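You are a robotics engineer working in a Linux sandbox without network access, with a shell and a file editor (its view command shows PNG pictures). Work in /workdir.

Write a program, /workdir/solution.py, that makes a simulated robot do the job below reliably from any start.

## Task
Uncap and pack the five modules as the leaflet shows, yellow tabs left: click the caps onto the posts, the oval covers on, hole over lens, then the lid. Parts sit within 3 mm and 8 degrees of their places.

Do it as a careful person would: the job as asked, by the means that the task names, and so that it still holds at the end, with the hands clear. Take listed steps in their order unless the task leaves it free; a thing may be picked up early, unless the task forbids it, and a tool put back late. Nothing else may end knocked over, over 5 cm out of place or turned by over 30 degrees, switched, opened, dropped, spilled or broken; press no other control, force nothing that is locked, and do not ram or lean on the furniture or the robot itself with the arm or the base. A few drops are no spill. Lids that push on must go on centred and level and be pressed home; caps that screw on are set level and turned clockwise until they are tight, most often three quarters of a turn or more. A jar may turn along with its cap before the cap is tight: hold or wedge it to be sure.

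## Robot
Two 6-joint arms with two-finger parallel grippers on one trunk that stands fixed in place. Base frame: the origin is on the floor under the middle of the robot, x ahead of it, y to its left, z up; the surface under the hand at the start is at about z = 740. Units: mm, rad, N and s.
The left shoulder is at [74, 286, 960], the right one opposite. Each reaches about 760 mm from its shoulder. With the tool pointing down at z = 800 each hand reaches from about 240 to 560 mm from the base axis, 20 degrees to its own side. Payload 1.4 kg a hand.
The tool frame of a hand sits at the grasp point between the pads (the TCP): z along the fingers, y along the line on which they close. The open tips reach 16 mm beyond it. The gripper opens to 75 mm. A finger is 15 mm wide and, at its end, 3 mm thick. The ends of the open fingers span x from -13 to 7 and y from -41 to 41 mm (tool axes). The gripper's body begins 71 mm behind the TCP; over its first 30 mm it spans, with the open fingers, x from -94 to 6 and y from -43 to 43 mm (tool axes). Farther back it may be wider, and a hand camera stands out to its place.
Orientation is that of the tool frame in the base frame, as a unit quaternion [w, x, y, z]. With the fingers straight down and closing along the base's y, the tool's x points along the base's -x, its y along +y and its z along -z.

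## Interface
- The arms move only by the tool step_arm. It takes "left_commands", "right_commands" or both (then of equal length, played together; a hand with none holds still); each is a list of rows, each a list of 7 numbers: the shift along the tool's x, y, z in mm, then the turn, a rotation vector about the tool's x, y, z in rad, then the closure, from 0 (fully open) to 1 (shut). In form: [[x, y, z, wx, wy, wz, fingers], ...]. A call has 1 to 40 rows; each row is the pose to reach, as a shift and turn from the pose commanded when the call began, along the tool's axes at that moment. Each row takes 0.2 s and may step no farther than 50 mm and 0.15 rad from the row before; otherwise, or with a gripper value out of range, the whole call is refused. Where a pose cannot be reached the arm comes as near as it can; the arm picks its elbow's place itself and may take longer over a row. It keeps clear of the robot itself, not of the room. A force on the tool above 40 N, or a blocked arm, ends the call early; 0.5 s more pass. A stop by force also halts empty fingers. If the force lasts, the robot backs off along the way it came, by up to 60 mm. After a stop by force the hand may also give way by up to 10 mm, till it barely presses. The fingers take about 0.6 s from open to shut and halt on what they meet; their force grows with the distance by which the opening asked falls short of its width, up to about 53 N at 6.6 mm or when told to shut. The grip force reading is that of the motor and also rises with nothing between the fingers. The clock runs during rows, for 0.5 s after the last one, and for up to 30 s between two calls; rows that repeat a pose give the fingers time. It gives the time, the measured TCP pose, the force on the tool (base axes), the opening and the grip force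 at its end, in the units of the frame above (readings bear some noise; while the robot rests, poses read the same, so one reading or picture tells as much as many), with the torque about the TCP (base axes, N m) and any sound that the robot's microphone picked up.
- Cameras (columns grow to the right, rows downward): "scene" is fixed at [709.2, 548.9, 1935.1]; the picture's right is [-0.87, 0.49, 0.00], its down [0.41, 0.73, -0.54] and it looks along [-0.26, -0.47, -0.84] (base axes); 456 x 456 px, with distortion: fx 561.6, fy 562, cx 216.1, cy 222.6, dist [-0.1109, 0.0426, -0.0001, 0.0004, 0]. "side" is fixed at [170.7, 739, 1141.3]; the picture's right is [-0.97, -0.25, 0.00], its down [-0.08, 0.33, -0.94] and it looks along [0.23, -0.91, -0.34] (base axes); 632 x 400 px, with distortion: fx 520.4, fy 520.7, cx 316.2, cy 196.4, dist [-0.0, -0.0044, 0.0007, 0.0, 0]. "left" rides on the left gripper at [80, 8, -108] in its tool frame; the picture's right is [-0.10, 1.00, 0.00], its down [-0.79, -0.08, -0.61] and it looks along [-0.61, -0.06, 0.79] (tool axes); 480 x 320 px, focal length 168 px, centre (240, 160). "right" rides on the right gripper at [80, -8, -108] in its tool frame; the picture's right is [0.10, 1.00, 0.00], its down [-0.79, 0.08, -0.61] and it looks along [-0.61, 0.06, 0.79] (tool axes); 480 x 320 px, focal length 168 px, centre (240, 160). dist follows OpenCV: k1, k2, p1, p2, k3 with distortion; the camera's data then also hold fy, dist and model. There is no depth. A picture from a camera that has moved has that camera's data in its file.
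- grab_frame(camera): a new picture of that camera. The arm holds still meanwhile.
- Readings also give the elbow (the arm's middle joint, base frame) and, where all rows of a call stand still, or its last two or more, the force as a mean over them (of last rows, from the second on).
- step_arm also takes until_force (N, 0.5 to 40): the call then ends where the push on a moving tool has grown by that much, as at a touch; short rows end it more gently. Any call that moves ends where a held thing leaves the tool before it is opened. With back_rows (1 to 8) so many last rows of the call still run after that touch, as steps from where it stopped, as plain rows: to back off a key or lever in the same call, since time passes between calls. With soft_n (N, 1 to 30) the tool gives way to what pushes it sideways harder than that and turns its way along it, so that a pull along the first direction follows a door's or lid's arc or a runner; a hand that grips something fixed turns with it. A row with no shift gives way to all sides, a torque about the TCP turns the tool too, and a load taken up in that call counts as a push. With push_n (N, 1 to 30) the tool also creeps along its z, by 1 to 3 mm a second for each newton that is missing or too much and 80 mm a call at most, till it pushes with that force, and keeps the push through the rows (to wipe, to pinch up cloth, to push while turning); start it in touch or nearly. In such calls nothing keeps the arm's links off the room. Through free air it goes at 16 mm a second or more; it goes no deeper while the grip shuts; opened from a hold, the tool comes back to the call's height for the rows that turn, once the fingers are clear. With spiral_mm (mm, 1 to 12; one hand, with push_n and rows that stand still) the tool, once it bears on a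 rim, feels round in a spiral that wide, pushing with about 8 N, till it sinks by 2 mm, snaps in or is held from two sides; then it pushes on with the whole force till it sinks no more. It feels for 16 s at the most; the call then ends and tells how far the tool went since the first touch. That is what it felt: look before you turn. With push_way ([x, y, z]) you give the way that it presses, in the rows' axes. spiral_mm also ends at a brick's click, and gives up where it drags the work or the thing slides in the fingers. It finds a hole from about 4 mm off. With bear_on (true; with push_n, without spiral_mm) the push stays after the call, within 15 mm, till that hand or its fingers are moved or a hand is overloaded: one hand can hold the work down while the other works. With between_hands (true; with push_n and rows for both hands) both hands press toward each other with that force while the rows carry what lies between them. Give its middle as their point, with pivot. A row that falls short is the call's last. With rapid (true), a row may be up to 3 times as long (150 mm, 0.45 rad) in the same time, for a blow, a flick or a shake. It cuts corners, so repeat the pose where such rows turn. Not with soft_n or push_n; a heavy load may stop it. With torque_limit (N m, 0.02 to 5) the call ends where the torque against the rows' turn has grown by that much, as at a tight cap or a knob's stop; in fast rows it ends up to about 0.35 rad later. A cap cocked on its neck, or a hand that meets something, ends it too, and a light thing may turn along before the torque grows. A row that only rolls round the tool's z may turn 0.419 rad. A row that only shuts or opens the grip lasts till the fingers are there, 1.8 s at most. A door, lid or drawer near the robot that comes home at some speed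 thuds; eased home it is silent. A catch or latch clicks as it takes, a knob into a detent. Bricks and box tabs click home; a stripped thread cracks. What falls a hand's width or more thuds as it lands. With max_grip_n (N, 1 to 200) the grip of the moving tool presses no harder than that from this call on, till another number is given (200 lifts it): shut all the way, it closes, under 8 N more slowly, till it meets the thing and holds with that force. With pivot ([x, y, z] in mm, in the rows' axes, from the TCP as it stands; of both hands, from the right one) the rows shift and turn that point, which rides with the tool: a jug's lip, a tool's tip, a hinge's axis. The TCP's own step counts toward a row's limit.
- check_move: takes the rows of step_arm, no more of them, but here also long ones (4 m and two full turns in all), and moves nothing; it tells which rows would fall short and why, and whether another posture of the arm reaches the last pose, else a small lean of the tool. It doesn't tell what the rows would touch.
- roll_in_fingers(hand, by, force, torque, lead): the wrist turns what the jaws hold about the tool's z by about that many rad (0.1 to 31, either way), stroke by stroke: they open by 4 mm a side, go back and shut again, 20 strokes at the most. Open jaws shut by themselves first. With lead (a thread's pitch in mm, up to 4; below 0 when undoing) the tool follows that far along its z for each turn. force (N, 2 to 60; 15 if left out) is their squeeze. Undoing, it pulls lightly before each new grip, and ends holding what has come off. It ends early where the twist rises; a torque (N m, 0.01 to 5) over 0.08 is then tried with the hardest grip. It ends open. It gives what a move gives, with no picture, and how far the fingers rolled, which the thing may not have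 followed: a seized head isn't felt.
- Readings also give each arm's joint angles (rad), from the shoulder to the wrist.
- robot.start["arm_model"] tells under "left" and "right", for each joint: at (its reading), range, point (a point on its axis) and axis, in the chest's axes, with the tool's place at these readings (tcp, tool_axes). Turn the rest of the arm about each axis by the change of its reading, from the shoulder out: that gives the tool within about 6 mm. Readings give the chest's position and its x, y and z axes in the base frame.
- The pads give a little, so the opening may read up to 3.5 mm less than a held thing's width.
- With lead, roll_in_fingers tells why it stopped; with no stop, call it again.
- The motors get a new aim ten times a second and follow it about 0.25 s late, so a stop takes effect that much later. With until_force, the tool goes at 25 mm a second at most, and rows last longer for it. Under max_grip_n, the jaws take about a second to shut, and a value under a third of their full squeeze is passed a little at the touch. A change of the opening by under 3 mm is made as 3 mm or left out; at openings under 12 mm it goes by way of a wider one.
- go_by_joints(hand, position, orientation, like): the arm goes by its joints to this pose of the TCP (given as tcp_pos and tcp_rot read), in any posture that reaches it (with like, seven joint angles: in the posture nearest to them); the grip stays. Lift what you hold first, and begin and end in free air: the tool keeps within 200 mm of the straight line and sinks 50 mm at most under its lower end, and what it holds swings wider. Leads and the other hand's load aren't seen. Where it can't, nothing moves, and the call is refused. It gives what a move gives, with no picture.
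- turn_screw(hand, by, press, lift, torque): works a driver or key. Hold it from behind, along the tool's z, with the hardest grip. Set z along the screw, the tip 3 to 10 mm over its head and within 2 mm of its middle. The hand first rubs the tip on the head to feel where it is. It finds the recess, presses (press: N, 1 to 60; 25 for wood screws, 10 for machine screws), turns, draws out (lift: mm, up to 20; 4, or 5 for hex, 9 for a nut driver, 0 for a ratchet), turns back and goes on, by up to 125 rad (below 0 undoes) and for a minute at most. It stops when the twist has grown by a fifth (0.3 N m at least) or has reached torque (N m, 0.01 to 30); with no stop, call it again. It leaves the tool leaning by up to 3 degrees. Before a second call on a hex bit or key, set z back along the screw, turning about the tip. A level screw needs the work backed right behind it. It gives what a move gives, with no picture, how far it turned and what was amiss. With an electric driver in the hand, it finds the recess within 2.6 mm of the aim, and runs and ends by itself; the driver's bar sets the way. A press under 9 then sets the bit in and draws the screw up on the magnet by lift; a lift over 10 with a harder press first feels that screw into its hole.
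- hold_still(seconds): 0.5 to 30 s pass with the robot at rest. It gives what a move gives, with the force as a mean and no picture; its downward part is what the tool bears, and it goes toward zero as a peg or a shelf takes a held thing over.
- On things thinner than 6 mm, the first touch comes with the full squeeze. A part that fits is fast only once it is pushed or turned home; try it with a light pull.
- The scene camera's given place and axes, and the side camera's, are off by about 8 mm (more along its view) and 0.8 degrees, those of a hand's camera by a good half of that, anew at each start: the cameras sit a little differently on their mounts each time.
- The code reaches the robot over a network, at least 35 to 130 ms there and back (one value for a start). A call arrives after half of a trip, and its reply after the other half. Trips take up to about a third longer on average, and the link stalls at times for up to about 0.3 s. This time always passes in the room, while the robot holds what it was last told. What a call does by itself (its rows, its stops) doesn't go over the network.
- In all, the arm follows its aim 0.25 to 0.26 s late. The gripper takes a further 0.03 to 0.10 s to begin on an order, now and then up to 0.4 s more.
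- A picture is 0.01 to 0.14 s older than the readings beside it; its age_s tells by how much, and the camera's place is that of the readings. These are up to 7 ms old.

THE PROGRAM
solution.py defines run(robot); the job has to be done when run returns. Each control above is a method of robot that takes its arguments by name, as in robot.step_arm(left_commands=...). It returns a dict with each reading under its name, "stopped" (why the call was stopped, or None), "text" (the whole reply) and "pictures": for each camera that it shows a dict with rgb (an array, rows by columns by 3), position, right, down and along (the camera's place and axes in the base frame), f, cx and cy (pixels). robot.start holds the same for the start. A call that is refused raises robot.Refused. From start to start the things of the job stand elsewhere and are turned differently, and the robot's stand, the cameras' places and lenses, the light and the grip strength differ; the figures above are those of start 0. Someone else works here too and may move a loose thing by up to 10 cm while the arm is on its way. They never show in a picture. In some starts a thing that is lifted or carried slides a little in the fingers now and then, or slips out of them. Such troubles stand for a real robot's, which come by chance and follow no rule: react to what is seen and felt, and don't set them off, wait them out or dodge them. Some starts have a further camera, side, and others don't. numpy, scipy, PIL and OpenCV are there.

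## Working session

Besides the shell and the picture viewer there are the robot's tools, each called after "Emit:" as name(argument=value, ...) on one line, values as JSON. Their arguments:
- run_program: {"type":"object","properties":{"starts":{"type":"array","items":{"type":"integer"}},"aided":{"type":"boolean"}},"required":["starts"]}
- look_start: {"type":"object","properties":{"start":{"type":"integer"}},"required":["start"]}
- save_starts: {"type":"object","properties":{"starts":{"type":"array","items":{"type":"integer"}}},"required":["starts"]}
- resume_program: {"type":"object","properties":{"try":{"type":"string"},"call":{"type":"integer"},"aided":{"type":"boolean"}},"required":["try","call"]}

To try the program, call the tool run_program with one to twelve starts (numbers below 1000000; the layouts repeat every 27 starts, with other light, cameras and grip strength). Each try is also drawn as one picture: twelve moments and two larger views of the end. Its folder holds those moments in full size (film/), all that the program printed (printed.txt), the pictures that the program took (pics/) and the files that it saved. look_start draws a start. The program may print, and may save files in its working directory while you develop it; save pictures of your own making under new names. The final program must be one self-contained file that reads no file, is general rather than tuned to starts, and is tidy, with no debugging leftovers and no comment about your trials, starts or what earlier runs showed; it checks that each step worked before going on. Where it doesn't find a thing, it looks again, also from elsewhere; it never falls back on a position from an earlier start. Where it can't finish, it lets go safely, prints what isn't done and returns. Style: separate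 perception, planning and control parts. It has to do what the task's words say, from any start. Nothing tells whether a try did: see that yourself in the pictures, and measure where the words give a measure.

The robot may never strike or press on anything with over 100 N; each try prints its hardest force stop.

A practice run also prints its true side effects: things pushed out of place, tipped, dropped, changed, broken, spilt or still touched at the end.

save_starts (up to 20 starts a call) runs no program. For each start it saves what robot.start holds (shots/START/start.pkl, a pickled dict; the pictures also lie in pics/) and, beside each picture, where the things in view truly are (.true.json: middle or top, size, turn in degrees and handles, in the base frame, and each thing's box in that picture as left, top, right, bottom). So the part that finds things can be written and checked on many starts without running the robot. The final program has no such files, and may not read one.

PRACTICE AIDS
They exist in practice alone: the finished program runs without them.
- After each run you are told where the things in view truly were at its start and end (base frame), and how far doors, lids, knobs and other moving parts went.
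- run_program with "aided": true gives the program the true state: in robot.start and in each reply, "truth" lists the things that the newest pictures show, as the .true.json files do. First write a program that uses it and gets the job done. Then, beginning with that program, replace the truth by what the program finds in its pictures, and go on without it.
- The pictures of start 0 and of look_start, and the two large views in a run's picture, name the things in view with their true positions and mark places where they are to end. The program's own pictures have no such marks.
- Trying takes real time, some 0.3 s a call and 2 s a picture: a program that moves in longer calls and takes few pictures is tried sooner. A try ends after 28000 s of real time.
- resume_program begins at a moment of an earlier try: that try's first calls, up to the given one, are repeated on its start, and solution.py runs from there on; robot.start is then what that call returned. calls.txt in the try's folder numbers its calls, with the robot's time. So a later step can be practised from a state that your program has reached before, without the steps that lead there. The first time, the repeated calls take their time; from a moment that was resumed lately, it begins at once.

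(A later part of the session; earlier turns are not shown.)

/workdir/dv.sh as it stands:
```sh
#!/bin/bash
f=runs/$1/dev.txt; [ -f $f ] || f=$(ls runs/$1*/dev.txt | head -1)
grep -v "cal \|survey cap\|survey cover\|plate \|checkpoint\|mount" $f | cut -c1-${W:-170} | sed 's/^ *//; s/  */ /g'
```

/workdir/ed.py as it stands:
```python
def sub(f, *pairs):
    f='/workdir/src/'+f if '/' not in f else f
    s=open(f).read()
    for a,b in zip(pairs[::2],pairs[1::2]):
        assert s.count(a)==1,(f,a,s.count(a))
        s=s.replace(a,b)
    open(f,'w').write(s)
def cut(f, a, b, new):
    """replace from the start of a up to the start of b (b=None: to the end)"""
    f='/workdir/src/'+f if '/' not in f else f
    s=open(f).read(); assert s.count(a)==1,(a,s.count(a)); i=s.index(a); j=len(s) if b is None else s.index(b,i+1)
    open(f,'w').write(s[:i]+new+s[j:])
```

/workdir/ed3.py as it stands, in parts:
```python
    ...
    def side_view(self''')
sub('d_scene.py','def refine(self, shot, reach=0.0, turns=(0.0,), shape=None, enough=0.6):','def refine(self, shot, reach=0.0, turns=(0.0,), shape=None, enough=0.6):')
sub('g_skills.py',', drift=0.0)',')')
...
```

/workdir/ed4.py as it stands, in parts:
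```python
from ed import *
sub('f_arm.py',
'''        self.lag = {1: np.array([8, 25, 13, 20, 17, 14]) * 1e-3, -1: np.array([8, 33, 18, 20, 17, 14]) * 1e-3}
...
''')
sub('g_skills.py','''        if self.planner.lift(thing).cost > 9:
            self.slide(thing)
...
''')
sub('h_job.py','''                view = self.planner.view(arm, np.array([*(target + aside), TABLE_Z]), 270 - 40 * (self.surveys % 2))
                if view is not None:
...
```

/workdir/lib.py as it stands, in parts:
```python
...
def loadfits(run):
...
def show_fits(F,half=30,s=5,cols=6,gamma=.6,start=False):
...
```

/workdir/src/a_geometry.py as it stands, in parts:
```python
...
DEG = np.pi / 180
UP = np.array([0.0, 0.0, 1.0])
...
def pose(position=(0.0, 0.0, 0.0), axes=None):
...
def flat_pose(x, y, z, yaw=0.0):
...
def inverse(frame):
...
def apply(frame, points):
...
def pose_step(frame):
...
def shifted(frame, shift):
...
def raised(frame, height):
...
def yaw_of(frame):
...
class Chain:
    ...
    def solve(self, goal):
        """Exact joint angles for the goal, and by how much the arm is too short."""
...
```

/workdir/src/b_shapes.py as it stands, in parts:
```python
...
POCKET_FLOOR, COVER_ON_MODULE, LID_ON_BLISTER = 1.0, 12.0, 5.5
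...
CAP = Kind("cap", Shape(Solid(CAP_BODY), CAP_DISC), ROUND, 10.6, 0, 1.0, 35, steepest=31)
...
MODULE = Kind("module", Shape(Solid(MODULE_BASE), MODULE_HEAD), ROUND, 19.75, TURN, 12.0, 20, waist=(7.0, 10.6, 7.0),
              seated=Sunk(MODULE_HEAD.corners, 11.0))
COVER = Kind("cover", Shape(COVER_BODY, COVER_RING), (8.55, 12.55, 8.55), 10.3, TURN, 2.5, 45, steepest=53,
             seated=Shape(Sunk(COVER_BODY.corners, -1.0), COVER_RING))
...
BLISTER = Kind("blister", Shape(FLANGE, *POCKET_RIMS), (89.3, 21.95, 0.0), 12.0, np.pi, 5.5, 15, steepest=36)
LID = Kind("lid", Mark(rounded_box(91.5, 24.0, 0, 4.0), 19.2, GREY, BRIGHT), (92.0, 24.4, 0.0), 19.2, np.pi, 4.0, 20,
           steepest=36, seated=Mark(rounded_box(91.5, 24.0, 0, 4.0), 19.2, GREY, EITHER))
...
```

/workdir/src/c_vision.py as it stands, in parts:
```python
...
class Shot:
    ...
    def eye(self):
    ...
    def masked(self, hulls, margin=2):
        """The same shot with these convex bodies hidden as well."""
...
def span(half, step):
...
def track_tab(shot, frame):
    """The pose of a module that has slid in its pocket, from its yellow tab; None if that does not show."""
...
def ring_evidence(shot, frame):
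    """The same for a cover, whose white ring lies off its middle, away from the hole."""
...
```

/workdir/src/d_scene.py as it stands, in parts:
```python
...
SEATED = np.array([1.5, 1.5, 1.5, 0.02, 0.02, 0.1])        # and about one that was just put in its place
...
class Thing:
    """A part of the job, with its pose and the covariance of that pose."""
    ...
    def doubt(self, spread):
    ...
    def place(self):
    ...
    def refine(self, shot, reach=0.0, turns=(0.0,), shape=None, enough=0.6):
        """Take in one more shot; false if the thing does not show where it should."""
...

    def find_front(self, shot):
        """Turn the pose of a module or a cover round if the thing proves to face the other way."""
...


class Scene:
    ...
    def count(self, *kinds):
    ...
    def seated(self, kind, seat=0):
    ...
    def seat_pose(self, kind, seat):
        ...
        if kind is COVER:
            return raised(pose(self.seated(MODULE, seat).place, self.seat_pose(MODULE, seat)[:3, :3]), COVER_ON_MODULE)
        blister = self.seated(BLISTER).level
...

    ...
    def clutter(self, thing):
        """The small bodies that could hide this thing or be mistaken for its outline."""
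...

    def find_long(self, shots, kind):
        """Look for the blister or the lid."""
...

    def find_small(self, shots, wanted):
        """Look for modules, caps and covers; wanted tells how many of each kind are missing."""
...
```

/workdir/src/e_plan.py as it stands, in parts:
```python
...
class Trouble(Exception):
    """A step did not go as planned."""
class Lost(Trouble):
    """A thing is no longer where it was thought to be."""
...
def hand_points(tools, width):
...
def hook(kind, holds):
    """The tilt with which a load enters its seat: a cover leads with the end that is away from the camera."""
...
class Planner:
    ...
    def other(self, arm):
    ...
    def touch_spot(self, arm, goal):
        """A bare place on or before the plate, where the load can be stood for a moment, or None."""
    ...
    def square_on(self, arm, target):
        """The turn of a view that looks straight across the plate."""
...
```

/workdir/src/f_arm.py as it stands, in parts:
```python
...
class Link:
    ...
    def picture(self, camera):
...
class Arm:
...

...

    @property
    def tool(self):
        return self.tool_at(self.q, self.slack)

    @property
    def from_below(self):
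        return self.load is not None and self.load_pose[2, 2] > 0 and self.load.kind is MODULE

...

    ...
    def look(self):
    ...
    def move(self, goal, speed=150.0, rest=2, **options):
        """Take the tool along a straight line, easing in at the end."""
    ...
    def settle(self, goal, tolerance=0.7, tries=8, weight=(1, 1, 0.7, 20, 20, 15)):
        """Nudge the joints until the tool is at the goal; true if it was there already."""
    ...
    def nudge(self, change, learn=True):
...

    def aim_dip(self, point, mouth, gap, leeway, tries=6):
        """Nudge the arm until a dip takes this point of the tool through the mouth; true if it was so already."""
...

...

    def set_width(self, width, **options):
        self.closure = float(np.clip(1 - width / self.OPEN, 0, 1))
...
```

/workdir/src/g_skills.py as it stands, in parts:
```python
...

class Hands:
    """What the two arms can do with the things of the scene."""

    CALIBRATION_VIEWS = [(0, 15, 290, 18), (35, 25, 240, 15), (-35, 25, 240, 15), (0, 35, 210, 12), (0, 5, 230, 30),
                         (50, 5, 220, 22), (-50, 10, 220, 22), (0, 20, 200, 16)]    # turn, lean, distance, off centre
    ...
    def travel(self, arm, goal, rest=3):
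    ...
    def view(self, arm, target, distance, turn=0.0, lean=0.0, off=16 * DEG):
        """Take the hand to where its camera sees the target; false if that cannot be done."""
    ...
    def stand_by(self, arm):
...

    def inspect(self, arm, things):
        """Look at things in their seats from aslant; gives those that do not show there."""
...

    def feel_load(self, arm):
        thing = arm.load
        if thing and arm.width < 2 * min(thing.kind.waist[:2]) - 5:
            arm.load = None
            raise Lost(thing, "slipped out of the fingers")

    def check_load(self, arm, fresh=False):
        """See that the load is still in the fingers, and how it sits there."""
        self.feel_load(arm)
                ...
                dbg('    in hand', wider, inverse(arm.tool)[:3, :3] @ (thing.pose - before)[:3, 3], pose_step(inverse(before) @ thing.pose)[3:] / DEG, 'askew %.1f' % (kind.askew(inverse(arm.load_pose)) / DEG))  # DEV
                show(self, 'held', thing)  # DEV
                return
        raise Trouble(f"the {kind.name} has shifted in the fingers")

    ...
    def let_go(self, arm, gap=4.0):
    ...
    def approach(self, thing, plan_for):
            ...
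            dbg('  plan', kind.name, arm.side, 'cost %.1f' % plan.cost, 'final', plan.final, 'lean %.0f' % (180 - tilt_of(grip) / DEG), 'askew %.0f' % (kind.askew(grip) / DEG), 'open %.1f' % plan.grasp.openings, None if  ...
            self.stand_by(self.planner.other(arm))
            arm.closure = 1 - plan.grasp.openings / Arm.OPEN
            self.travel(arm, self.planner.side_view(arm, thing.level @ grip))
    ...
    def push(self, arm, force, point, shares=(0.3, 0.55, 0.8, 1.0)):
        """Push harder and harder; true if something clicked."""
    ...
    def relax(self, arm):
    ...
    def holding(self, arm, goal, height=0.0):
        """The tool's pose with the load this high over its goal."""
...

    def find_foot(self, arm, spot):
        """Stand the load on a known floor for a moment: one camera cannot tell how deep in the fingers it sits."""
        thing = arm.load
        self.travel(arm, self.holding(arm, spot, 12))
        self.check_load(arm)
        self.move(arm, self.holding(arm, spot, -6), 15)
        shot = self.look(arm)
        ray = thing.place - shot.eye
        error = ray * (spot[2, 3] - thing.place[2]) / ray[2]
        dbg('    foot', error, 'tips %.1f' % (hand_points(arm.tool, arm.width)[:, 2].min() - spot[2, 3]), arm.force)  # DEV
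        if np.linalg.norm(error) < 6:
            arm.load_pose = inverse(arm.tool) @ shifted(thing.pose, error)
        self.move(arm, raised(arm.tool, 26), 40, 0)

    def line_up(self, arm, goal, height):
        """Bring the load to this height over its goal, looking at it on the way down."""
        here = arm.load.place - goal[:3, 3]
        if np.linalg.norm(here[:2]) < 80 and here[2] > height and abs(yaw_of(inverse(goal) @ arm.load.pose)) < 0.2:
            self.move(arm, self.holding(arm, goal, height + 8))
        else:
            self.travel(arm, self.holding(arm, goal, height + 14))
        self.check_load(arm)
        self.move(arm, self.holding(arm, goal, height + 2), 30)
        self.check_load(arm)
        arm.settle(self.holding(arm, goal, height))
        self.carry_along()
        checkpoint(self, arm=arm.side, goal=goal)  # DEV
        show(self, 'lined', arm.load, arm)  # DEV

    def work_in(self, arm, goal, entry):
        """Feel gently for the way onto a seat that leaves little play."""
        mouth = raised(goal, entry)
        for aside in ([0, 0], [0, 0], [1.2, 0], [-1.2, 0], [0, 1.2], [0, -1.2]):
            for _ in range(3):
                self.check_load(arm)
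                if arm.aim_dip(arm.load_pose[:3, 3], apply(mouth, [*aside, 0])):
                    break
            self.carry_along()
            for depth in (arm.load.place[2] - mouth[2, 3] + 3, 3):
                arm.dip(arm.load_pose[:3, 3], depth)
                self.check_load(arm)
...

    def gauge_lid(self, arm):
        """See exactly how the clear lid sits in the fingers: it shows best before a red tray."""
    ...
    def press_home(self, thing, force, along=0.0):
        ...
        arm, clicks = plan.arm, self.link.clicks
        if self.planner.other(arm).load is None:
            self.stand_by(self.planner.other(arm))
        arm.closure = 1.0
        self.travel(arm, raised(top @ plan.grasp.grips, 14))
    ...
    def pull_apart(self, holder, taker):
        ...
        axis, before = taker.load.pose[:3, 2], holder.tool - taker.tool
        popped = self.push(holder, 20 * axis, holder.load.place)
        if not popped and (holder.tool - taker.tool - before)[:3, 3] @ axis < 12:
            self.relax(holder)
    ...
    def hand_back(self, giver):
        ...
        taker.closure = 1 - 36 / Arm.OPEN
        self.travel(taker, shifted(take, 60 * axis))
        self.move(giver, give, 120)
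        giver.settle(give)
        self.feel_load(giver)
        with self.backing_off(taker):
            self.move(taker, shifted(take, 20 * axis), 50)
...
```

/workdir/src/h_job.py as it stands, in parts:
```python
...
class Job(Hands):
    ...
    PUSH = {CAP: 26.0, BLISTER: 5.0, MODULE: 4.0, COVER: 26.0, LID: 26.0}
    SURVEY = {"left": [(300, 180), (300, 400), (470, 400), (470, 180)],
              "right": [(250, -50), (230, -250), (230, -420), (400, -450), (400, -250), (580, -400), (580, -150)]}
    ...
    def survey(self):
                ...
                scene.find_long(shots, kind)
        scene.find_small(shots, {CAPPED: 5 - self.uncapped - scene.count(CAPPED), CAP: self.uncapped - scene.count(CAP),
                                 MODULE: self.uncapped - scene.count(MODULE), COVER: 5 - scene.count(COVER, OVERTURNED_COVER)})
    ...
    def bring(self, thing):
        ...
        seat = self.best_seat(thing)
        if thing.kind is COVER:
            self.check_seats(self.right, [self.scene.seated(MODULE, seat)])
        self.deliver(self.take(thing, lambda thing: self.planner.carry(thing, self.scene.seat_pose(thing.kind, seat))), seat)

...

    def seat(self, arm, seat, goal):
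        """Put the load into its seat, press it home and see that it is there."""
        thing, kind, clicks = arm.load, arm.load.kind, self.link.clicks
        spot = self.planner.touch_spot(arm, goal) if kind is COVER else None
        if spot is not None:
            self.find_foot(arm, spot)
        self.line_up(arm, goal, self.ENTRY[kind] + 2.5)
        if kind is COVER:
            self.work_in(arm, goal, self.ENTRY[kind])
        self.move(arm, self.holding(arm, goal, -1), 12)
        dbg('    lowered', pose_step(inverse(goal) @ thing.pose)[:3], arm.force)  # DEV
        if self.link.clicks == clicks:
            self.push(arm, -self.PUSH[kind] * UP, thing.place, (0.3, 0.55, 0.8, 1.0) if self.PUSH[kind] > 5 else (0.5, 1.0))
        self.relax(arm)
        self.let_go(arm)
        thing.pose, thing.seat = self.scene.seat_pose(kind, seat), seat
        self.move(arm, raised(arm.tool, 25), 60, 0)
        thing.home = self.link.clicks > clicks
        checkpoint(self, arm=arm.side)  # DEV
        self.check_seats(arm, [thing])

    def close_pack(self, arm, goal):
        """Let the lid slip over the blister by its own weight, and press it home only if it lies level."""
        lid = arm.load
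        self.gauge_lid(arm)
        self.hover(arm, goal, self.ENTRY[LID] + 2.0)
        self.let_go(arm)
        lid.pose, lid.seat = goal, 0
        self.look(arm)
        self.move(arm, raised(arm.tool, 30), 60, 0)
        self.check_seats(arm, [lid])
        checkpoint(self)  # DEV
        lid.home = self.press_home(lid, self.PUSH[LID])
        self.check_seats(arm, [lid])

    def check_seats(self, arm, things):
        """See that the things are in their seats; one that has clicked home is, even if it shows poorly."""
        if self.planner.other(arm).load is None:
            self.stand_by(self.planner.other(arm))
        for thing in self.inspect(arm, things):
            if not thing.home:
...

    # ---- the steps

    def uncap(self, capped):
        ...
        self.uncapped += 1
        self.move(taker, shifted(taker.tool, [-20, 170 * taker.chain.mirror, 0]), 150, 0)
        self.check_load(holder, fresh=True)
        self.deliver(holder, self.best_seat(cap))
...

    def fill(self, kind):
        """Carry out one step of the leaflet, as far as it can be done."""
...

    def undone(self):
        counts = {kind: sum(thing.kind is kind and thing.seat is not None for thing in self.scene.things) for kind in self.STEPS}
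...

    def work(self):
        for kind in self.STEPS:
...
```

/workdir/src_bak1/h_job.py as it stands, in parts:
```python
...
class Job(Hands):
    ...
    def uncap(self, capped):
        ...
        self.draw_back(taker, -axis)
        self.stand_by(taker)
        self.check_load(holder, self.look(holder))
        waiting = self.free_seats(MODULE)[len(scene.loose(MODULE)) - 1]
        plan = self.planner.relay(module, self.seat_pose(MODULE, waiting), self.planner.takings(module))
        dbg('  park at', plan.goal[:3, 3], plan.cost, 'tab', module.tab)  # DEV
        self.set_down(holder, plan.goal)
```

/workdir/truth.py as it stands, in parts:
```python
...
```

```bash
cd /workdir; ./dv.sh 038_start5 | sed -n '250,292p;345,366p;542,558p' | cut -c1-150
```

```text
in hand 1 [-0.06 -0.11 0.49] [ 0.27 0.19 -0.27] askew 0.3
557 held module [313. -23.5 760.8] yaw 2 err [-0.9 0.5 0.8] yaw 1.2 front 0.57
deliver module 3 cost 0.8 True
in hand 1 [-0.01 0.02 -0.22] [-0.16 -0. -0.02] askew 0.3
560 held module [395.8 12.5 781. ] yaw -90 err [-0.3 0.5 0. ] yaw 1.3 front 0.57
in hand 4 [-0.12 -0.57 -0.41] [ 1.67 -0.35 1.4 ] askew -1.1
562 held module [396.1 13.5 769.5] yaw -89 err [-0.2 0.5 0.5] yaw 2.3 front 0.57
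565 lined module [395. 13.5 763.7] yaw -89 err [-0.1 -1.5 0.7] yaw 2.6 front 0.57
lowered [-4.82 4.05 9.76] [-2.3 -1.7 4.7]
push 2 [-1.2 -1.7 6.1] [398.33 18.47 786.83] 13.6
push 4 [-2.1 -2.6 7.8] [398.23 18.39 786.14] 13.6
573 inspect False False module [394.5 13.5 750.9] yaw -90 err [-2.5 -3.5 -5.1] yaw 5.1 front 0.57
575 inspect False False module [394.5 13.5 750.9] yaw -90 err [-2.5 -3.5 -5.1] yaw 5.1 front 0.57
TROUBLE the module is not in its seat
found module [] of 41
600 survey lid [ 277.7 -171.7 741.1] yaw 96 
600 survey module [315.6 35.5 739.9] yaw -180 err [ 0.6 -0.5 -0.1] yaw 1.2 front 0.20
600 survey module [315.7 97.5 740.4] yaw -158 err [-0.3 -1.5 0.4] yaw 1.7 front 0.22
600 survey module [396.7 240.8 749.3] yaw -59 err [-0.3 1.8 1.3] yaw -1.0 front 0.28
600 survey module [333.9 238.7 748.5] yaw -5 err [-0.1 -1.3 0.5] yaw -1.7 front 0.10
plan module left cost 0.7 final True lean 0 askew 0 open 26.0 [394.42 47.08 750.87]
604 recognise module [314. 35.9 740.6] yaw -179 err [-0.9 -0.1 0.6] yaw 2.3 front 0.42
606 sight module [313.9 36. 740.6] yaw 180 err [-1.1 0. 0.6] yaw 0.8 front 0.65
608 sight module [313.7 36.1 740.8] yaw 180 err [-1.3 0.1 0.8] yaw 0.7 front 0.95
settled [ 0.95 -0.43 -0.8 ]
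closed 13.4 expected 14.0
in hand 1 [-0.01 -0.09 -0.15] [-0.03 0.11 -0.17] askew 0.2
612 held module [312.3 37.7 765.5] yaw 180 err [-1.7 -0.3 1.5] yaw 0.8 front 0.95
deliver module 4 cost 0.8 True
in hand 1 [-0.02 0.03 -0.14] [-0.07 -0.01 0.04] askew 0.1
614 held module [396. 47.5 778.1] yaw -90 err [-0.9 -0.5 0.1] yaw 0.1 front 0.95
in hand 1 [-0.01 -0.03 -0.05] [ 0.07 -0.01 0.01] askew 0.1
616 held module [395.9 47.2 765.5] yaw -90 err [-1.1 -0.8 0.5] yaw 0.5 front 0.95
621 lined module [394.8 46.8 764.8] yaw -90 err [-1.2 -0.2 0.8] yaw 0.2 front 0.95
lowered [1.2 1.86 1.33] [-0.8 -0.4 2.9]
push 2 [ 2.8 -1.6 5.5] [396.45 45.98 778.15] 13.4
push 4 [ 3.2 -2.3 10. ] [396.58 46.27 777.71] 13.6
629 inspect True True module [397.1 45.7 750.9] yaw -90 err [ 0.1 -0.3 -0.1] yaw 1.1 front 0.95
plan module left cost 0.7 final True lean 0 askew 0 open 26.0 [394.47 13.48 750.87]
TROUBLE the module is not where it was
found module [0.45 0.18] of 34
654 survey lid [ 279.5 -172.4 739.5] yaw 96 
654 survey module [396.7 240.1 750.3] yaw -62 err [-0.3 1.1 2.3] yaw -3.6 front 0.28
747 lined module [394.1 -87.5 763.7] yaw -92 err [ 1.3 -0.5 -0.3] yaw 1.2 front 0.83
lowered [0.73 1.33 0.64] [ 1.2 -0.5 4.6]
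push 2 [-3.6 3.6 5.2] [394. -87.23 781.16] 13.2
push 4 [0.5 0.1 7.3] [393.97 -87.24 780.81] 13.2
755 inspect True True module [396.3 -88.3 750.9] yaw -90 err [ 1.3 -0.3 -0.1] yaw 1.1 front 0.83
plan module left cost 2.2 final True lean 8 askew 0 open 21.0 [394.47 13.48 750.87]
TROUBLE the module is not where it was
found module [] of 29
780 survey lid [ 277.5 -171.3 739.3] yaw 96 
TROUBLE no module is in sight
found module [] of 38
804 survey lid [ 276.1 -169.6 740.6] yaw 96 
TROUBLE no module is in sight
found module [] of 33
828 survey lid [ 276.5 -169.2 739.9] yaw 96 
TROUBLE no module is in sight
found module [0.14] of 31
853 survey lid [ 277.9 -171.2 739.1] yaw 96 
853 survey module [398. 15. 750.7] yaw -135 err [ 2. 1. -0.3] yaw -34.2 front 0.10
plan module left cost 2.7 final True lean 22 askew 0 open 26.0 [394.47 13.48 750.87]
TROUBLE the module is not where it was
found module [] of 36
TROUBLE the cover finds no way onto its seat
1197 recognise cover [314.6 34.5 742.3] yaw 21 err [-0.4 -2.5 2.4] yaw 0.2 front 3.80
1199 inspect True True module [394.5 -20. 750.9] yaw -90 err [ 0.5 0. -0.1] yaw 1.1 front 0.52
plan cover right cost 4.1 final True lean 0 askew 0 open 29.1 [394.51 -19.97 762.86]
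1202 recognise cover [ 608.6 -279.9 740.7] yaw 163 err [-1.4 1.1 0.8] yaw 0.6 front 1.71
plan cover right cost 4.0 final True lean 0 askew 0 open 29.1 [394.51 -19.97 762.86]
1204 recognise cover [ 608.8 -280. 741.3] yaw 163 err [-1.2 1. 1.5] yaw 0.7 front 2.94
TROUBLE the cover is not where it was
found cover [0.27] of 34
1231 survey lid [ 278.2 -169. 739.5] yaw 96 
1231 survey module [396.9 20.3 751.9] yaw 158 err [0.9 6.3 0.9] yaw -100.9 front 0.10
1233 inspect True True module [394.8 -19.6 750.9] yaw -90 err [ 0.8 0.4 -0.1] yaw 1.1 front 0.52
plan cover right cost 4.0 final True lean 22 askew 0 open 29.1 [394.79 -19.63 762.86]
TROUBLE the cover is not where it was
found module [0.13] of 33
found cover [0.46] of 33
1260 survey lid [ 279.2 -169.3 739. ] yaw 96 
```

```bash
cd /workdir; cat > t12.py <<'E'
from lib import *
F=[f for f in loadfits('038_start5') if 1200<f['n']<1240 and f['by']=='refine' and len(f['shape'].corners)==len(COVER.shape.corners) and np.linalg.norm(f['pose'][:2,3]-[609,-280])<15]
show_fits(F[:8],half=34,s=4,cols=4)
E
python t12.py
```

```text
(no output)
```

View /workdir/v/a.png

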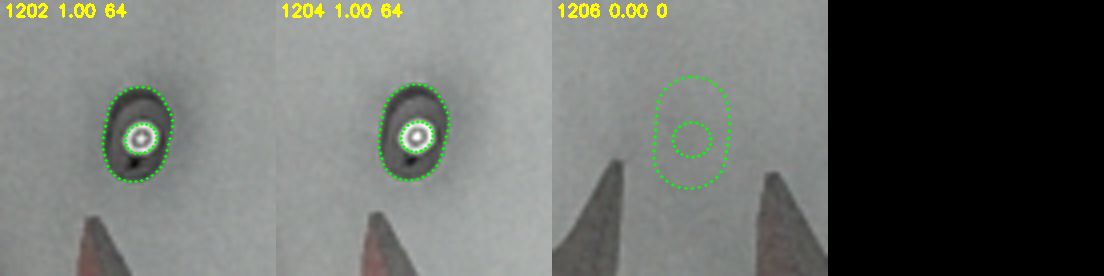

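```bash
cd /workdir; python - <<'E'
from ed import *
# ---------------- arm
cut('f_arm.py','    def aim_dip(','    def set_width(','''    def downward(self, point):
        """The way that this point of the tool goes for each millimetre that the second joint lowers it."""
        way = self.sweep(point)[:, 1]
        return way / -way[2]

    def aim_dip(self, point, mouth, gap, leeway, tries=6):
        """Nudge the arm until a dip takes this point of the tool through the mouth; true if it was so already."""
        for attempt in range(tries):
            sweep, down = self.sweep(point), self.downward(point)
            away = mouth[:3, 3] - apply(self.tool, point)
            miss = np.linalg.norm((away + away[2] * down) @ mouth[:3, :2] / leeway)
            if miss < (1.4 if attempt == 0 else 1) and abs(away[2] + gap) < 2.2:
                return attempt == 0
            change = np.linalg.solve(sweep, away - gap * down)
            worth = np.abs(change) * np.linalg.norm(sweep, axis=0) > [0.6 * min(leeway), 1.8, 0.6 * min(leeway)]
            self.nudge(np.r_[change * worth, 0, 0, 0])
        return False

    def dip(self, point, height):
        """Lower a point of the tool to this height by the second joint alone: the others' friction cannot lead it astray."""
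        self.nudge(np.eye(6)[1] * (height - apply(self.tool, point)[2]) / self.sweep(point)[2, 1], learn=False)

''')
# ---------------- scene
sub('d_scene.py','''            return raised(pose(self.seated(MODULE, seat).place, self.seat_pose(MODULE, seat)[:3, :3]), COVER_ON_MODULE)''',
'''            return raised(self.seat_pose(MODULE, seat), COVER_ON_MODULE)''',
'''    @property
    def block(self):''','''    @property
    def footing(self):
        """The height of the highest side of its foot."""
        return self.place[2] + np.max(np.abs(self.pose[2, :2]) * self.kind.size[:2])

    @property
    def block(self):''',
'''    def find_long(self, shots, kind):''','''    def find_in_pockets(self, shots):
        """Look for modules that sit as they should in pockets which were thought to be empty."""
        for seat in range(5) if self.seated(BLISTER) else ():
            module = Thing(MODULE, self.seat_pose(MODULE, seat))
            module.seat = seat
            if not self.seated(MODULE, seat) and any(module.shows_seated(shot) for shot in shots):
                self.things.append(module)

    def find_long(self, shots, kind):''',
'''    def find_front(self, shot):''','''    def shows_seated(self, shot):
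        """Whether the thing shows in its seat, fully down and facing the right way; its pose is brought up to date."""
        if self.kind is MODULE:
            frame = track_tab(shot, self.pose)
            if frame is None or np.linalg.norm((frame - self.pose)[:3, 3]) > 6:
                return False
            self.pose = frame
            return True
        height = self.place[2]
        self.doubt(SEATED)
        if not self.refine(shot, 2, span(12 * DEG, 6 * DEG) if self.kind is COVER else [0]):
            return False
        if self.kind is BLISTER:
            if self.footing > height + 2.0:
                return False
            self.pose = flat_pose(*self.place[:2], height, yaw_of(self.pose))
            self.doubt(SEATED * [1, 1, 0.03, 0.03, 0.03, 1])
            self.refine(shot)
        return self.kind is not COVER or ring_evidence(shot, self.pose) > -0.05

    def find_front(self, shot):''')
# ---------------- skills
cut('g_skills.py','class Hands:','    CALIBRATION_VIEWS','''class Seating:
    """How a kind of thing goes into its seat."""

    def __init__(self, entry, leeway, squareness, push):
        self.entry = entry                  # how far it goes in
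        self.leeway = np.array(leeway)      # how well it has to be aimed, along its x and y
        self.squareness = squareness        # the weights of errors in tilt and in turn, in mm per rad
        self.push = push                    # the force that takes it home


SEATINGS = {BLISTER: Seating(5.0, (0.45, 0.45), (50, 110), 4.0), CAP: Seating(5.0, (0.7, 0.7), (20, 0), 30.0),
            MODULE: Seating(11.0, (0.7, 0.7), (25, 25), 4.0), COVER: Seating(8.2, (0.3, 0.6), (35, 35), 30.0),
            LID: Seating(6.5, (0.35, 0.35), (20, 160), 26.0)}
FEELING = 1.6 * np.array([(0, 0), (0, 0), (1, -1), (-1, -1), (0, 1), (1, 1), (-1, 1), (0, -2), (2, 0), (-2, 0)])


class Hands:
    """What the two arms can do with the things of the scene."""

''')
cut('g_skills.py','    def inspect(','    def feel_load','''    def inspect(self, arm, thing):
        """Look at a thing in its seat from aslant; true if it shows there as it should."""
        self.stand_by(self.planner.other(arm))
        target, expected = thing.place + 10 * UP, thing.pose
        for turn, lean in ((0, 28), (25, 18), (-25, 18)):
            if self.view(arm, target, 230 if thing.kind.long else 150, self.planner.square_on(arm, target) + turn * DEG, lean * DEG):
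                thing.pose, shot = expected, self.look(arm)
                seen = thing.shows_seated(shot.masked(self.scene.clutter(thing), 0) if thing.kind is BLISTER else shot)
                show(self, 'inspect %s %.1f' % (seen, thing.footing), thing)  # DEV
                if seen:
                    return True
        return False

''')
sub('g_skills.py','''        """See that the load is still in the fingers, and how it sits there."""''','''        """See that the load is still in the fingers, and how it sits there; gives the shot."""''',
'''                show(self, 'held', thing)  # DEV
                return
''','''                show(self, 'held', thing)  # DEV
                return shot
''')
cut('g_skills.py','    def find_foot(','    def gauge_lid','''    def find_foot(self, arm, spot):
        """Stand the load on a known floor for a moment: one camera cannot tell how deep in the fingers it sits."""
        thing = arm.load
        self.travel(arm, self.holding(arm, spot, 12))
        self.check_load(arm)
        self.move(arm, self.holding(arm, spot, -6), 15)
        ray = thing.place - self.look(arm).eye
        error = ray * (spot[2, 3] - thing.place[2]) / ray[2]
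        dbg('    foot', error, 'tips %.1f' % (hand_points(arm.tool, arm.width)[:, 2].min() - spot[2, 3]), arm.force)  # DEV
        if np.linalg.norm(error) < 6:
            arm.load_pose = inverse(arm.tool) @ shifted(thing.pose, error)
        self.move(arm, raised(arm.tool, 26), 40, 0)

    def take_aim(self, arm, goal, aside, below):
        """Hold the load square, where a dip will take it into the mouth of its seat; gives that mouth.

        A module below it is loose in its pocket, so its place is taken from every new picture.
        """
        kind, seating, mouth = arm.load.kind, SEATINGS[arm.load.kind], goal
        tilt, gap = hook(kind, inverse(arm.load_pose)), 6.0 if kind is COVER else 4.5
        for attempt in range(7):
            shot = self.check_load(arm)
            if below:
                below.shows_seated(shot)
                goal = shifted(goal, (below.place - goal[:3, 3]) * [1, 1, 0])
            mouth, point = raised(goal, seating.entry) @ pose([*(aside * seating.leeway), 0]), arm.load_pose[:3, 3]
            start = self.holding(arm, shifted(mouth, -gap * arm.downward(point)) @ tilt)
            if np.linalg.norm((start - arm.tool)[:3, 3]) > 4.5:
                self.move(arm, raised(start, 1), 30)
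                continue
            square = arm.settle(start, 1.0, 4, (0.12, 0.12, 0.12, *np.repeat(seating.squareness, (2, 1))))
            if arm.aim_dip(point, mouth, gap, seating.leeway) and (square or attempt > 3):
                break
        return mouth

    def work_in(self, arm, goal, below=None):
        """Dip the load gently into its seat, and a little beside that if it does not go in."""
        thing, clicks = arm.load, self.link.clicks
        self.travel(arm, self.holding(arm, goal @ hook(thing.kind, inverse(arm.load_pose)), SEATINGS[thing.kind].entry + 18))
        for aside in FEELING:
            n = _logged.n  # DEV
            mouth = self.take_aim(arm, goal, aside, below)
            checkpoint(self, arm=arm.side, goal=goal) if not aside.any() else 0  # DEV
            arm.dip(arm.load_pose[:3, 3], mouth[2, 3] - (5.5 if thing.kind is COVER else 4.0))
            if self.link.clicks > clicks:
                return
            self.check_load(arm)
            dbg('    DIP', thing.kind.name, aside, 'calls', _logged.n - n, (pose_step(inverse(mouth) @ thing.pose) / [1, 1, 1, DEG, DEG, DEG]).round(1), '%.1f' % (thing.footing - mouth[2, 3]), pair(thing.place) if below else '')  # DEV
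            if thing.footing < mouth[2, 3] - 1.6:
                return
            self.move(arm, raised(arm.tool, 6), 20)
        raise Trouble(f"the {thing.kind.name} finds no way into its seat")

    def push_in(self, arm, goal):
        """Take the load the rest of the way; true if it is seen to be down."""
        thing, force, clicks = arm.load, SEATINGS[arm.load.kind].push, self.link.clicks
        self.move(arm, self.holding(arm, goal, -1), 12)
        if self.link.clicks == clicks:
            self.push(arm, -force * UP, thing.place, (0.3, 0.5, 0.7, 0.85, 1.0) if force > 5 else (1.0,))
        self.relax(arm)
        with contextlib.suppress(Trouble):
            self.check_load(arm)
            dbg('    DOWN', thing.kind.name, (pose_step(inverse(goal) @ thing.pose) / [1, 1, 1, DEG, DEG, DEG]).round(1), '%.1f' % (thing.footing - goal[2, 3]), self.link.clicks - clicks)  # DEV
            return thing.footing < goal[2, 3] + 3.0
        return False

    def centre(self, arm, goal):
        """Slide a covered module to the middle of its pocket."""
        with contextlib.suppress(Trouble):
            for _ in range(3):
                if np.linalg.norm((arm.load.place - goal[:3, 3])[:2]) < 1.3 and abs(yaw_of(inverse(goal) @ arm.load.pose)) < 3 * DEG:
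                    return
                arm.settle(self.holding(arm, goal, 1.0), 0.9, 5)
                self.check_load(arm)
                dbg('    centred', (pose_step(inverse(goal) @ arm.load.pose) / [1, 1, 1, DEG, DEG, DEG]).round(1))  # DEV

''')
sub('g_skills.py','''        if self.planner.other(arm).load is None:
            self.stand_by(self.planner.other(arm))
        arm.closure = 1.0''','''        self.stand_by(self.planner.other(arm))
        arm.closure = 1.0''',
'''        thing = arm.load
        self.travel(arm, self.holding(arm, goal, 14))
        self.feel_load(arm)''','''        thing = arm.load
        self.stand_by(self.planner.other(arm))
        self.travel(arm, self.holding(arm, goal, 14))
        self.feel_load(arm)''',
'''        popped = self.push(holder, 20 * axis, holder.load.place)
        if not popped and (holder.tool - taker.tool - before)[:3, 3] @ axis < 12:''','''        popped = self.push(holder, 28 * axis, holder.load.place, (0.2, 0.4, 0.6, 0.8, 1.0))
        if not popped and ((holder.tool - taker.tool - before)[:3, 3] @ axis < 12 or taker.width < 18):''',
'''        self.travel(taker, shifted(take, 60 * axis))
        self.move(giver, give, 120)
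        giver.settle(give)
        self.feel_load(giver)
''','''        self.stand_by(taker)
        self.travel(giver, shifted(give, -20 * axis), 0)
        self.move(giver, give)
        giver.settle(give)
        self.feel_load(giver)
        self.travel(taker, shifted(take, 60 * axis))
''')
# ---------------- job
cut('h_job.py','    ENTRY = ','    SURVEY = ','')
sub('h_job.py','''        scene.find_small(shots,''','''        if scene.count(MODULE) < self.uncapped:
            scene.find_in_pockets(shots)
        scene.find_small(shots,''',
'''        if thing.kind is COVER:
            self.check_seats(self.right, [self.scene.seated(MODULE, seat)])
''','''        if thing.kind is COVER:
            self.check_seat(self.right, self.scene.seated(MODULE, seat))
''',
'''        self.move(taker, shifted(taker.tool, [-20, 170 * taker.chain.mirror, 0]), 150, 0)
''','''        self.stand_by(taker)
''')
cut('h_job.py','    def seat(self','    # ---- the steps','''    def seat(self, arm, seat, goal):
        """Put the load into its seat, press it home and see that it is there."""
        thing, kind, clicks = arm.load, arm.load.kind, self.link.clicks
        spot = self.planner.touch_spot(arm, goal) if kind is COVER else None
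        if spot is not None:
            self.find_foot(arm, spot)
        self.work_in(arm, goal, self.scene.seated(MODULE, seat) if kind is COVER else None)
        down = self.link.clicks > clicks or self.push_in(arm, goal)
        thing.home = self.link.clicks > clicks
        if not (down or thing.home):
            self.move(arm, raised(arm.tool, 25))
            raise Trouble(f"the {kind.name} does not go all the way in")
        if kind is COVER and thing.home:
            self.centre(arm, goal)
        self.let_go(arm)
        thing.pose, thing.seat = self.scene.seat_pose(kind, seat), seat
        self.move(arm, raised(arm.tool, 25), 60, 0)
        checkpoint(self, arm=arm.side)  # DEV
        if kind in (CAP, COVER) and not thing.home:
            thing.home = self.press_home(thing, SEATINGS[kind].push)
        if not thing.home:
            self.check_seat(arm, thing)

    def close_pack(self, arm, goal):
        """Let the lid slip over the blister by its own weight, and press it home with the finger tips."""
        lid, seating = arm.load, SEATINGS[LID]
        self.gauge_lid(arm)
        self.hover(arm, goal, seating.entry + 2.0)
        self.let_go(arm)
        lid.pose, lid.seat = goal, 0
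        self.look(arm)
        self.move(arm, raised(arm.tool, 30), 60, 0)
        self.inspect(arm, lid); lid.pose = goal  # DEV
        checkpoint(self)  # DEV
        lid.home = self.press_home(lid, seating.push)
        self.inspect(arm, lid); lid.pose = goal  # DEV

    def check_seat(self, arm, thing):
        if self.inspect(arm, thing):
            return
        if thing.kind is BLISTER:
            thing.seat = None
            raise Trouble("the blister does not lie flat in its nest")
        raise Lost(thing, "is not in its seat")

''')
cut('h_job.py','    def fill(self','    def undone','')
cut('h_job.py','    def work(self',None,'''    def next_step(self, mishaps):
        """The first step of the leaflet that is still open and can be worked on, or None."""
        steps = [BLISTER] if self.free_seats(BLISTER) else [kind for kind in self.STEPS if self.free_seats(kind)]
        return next((kind for kind in steps if mishaps[kind] <= self.PATIENCE and (kind is not LID or len(steps) == 1)), None)

    def work(self):
        mishaps = collections.Counter()
        for _ in range(120):
            kind = self.next_step(mishaps)
            if kind is None:
                return
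            try:
                self.advance(kind)
                checkpoint(self)  # DEV
            except Trouble as trouble:
                mishaps[kind] += 1
                self.recover(trouble)
''')
E
head -17 src/a_geometry.py
```

```text
"""Uncap five camera modules and pack them in a blister, as the leaflet shows.

The file has five parts: geometry, the shapes of the things, perception, planning and
control. Lengths are in mm and angles in rad; a pose is a 4 x 4 matrix in the base frame.
"""
import contextlib
import functools
import itertools

import cv2
import numpy as np
from scipy.spatial.transform import Rotation

# ======================================================================================
# Geometry
# ======================================================================================
```

```bash
cd /workdir && ls && wc -l src/*.py && cat mk.sh dv.sh ed.py e20.py e21.py
```

```text
a1.py
a2.py
a3.py
ba.py
ck.py
devlib.py
dips.py
dv.sh
e1.py
e10.py
e11.py
e12.py
e13.py
e14.py
e15.py
e16.py
e17.py
e18.py
e2.py
e20.py
e21.py
e22.py
e23.py
e24.py
e25.py
e3.py
e4.py
e5.py
e6.py
e7.py
e8.py
e9.py
ed.py
ed1.py
ed2.py
ed3.py
ed4.py
edge.py
g1.py
g2.py
grip.pkl
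h1.py
h2.py
jl.py
k1.py
k10.py
k2.pkl
k2.py
k3.py
k4.py
k5.py
k6.py
k7.pkl
k7.py
k8.py
k9.pkl
k9.py
lib.py
lid0.pkl
lp.py
m1.py
m10.py
m2.py
m3.py
m4.py
m5.py
m6.py
m7.py
m8.py
m9.py
mk.sh
mont.py
nd.npy
nd.py
nd2.py
old
p1.py
p2.py
p3.pkl
p3.py
pics
plate.pkl
plate2.pkl
plot.py
q1.py
runs
s1.py
s2.py
s3.py
s4.py
s5.py
s6.py
shots
solution.py
src
src_bak1
src_bak2
start0
t.py
t1.py
t10.py
t11.py
t12.py
t2.py
t3.py
t4.py
t5.py
t6.py
t7.py
t8.py
t9.py
truth.py
up.py
v
x_common.py
   190 src/a_geometry.py
   309 src/b_shapes.py
   345 src/c_vision.py
   285 src/d_scene.py
   418 src/e_plan.py
   335 src/f_arm.py
   479 src/g_skills.py
   249 src/h_job.py
    59 src/z_dev.py
  2669 total
#!/bin/bash
cat src/[a-y]_*.py src/z_dev.py "$@" > solution.py
#!/bin/bash
f=runs/$1/dev.txt; [ -f $f ] || f=$(ls runs/$1*/dev.txt | head -1)
grep -v "cal \|survey cap\|survey cover\|plate \|checkpoint\|mount" $f | cut -c1-${W:-170} | sed 's/^ *//; s/  */ /g'
def sub(f, *pairs):
    f='/workdir/src/'+f if '/' not in f else f
    s=open(f).read()
    for a,b in zip(pairs[::2],pairs[1::2]):
        assert s.count(a)==1,(f,a,s.count(a))
        s=s.replace(a,b)
    open(f,'w').write(s)
def cut(f, a, b, new):
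    """replace from the start of a up to the start of b (b=None: to the end)"""
    f='/workdir/src/'+f if '/' not in f else f
    s=open(f).read(); assert s.count(a)==1,(a,s.count(a)); i=s.index(a); j=len(s) if b is None else s.index(b,i+1)
    open(f,'w').write(s[:i]+new+s[j:])
import traceback
def run(robot):
    job = Job(robot)
    try:
        job.prepare(); checkpoint(job)
        job.work()
        for arm in job.arms: job.stand_by(arm)
        print('undone', job.undone(), 'calls', _logged.n, 'cpu %.0f' % time.process_time())
    except Exception:
        dbg(traceback.format_exc()); print('EXC', traceback.format_exc()[-300:])
    finally:
        save_log()
import traceback
def run(robot):
    job = Job(robot)
    try:
        job.prepare(); checkpoint(job)
        job.PATIENCE = 2
        job.fill(BLISTER); job.fill(LID)
        for arm in job.arms: job.stand_by(arm)
        print('undone', job.undone(), 'calls', _logged.n, 'cpu %.0f' % time.process_time())
    except Exception:
        dbg(traceback.format_exc()); print('EXC', traceback.format_exc()[-300:])
    finally:
        save_log()
```

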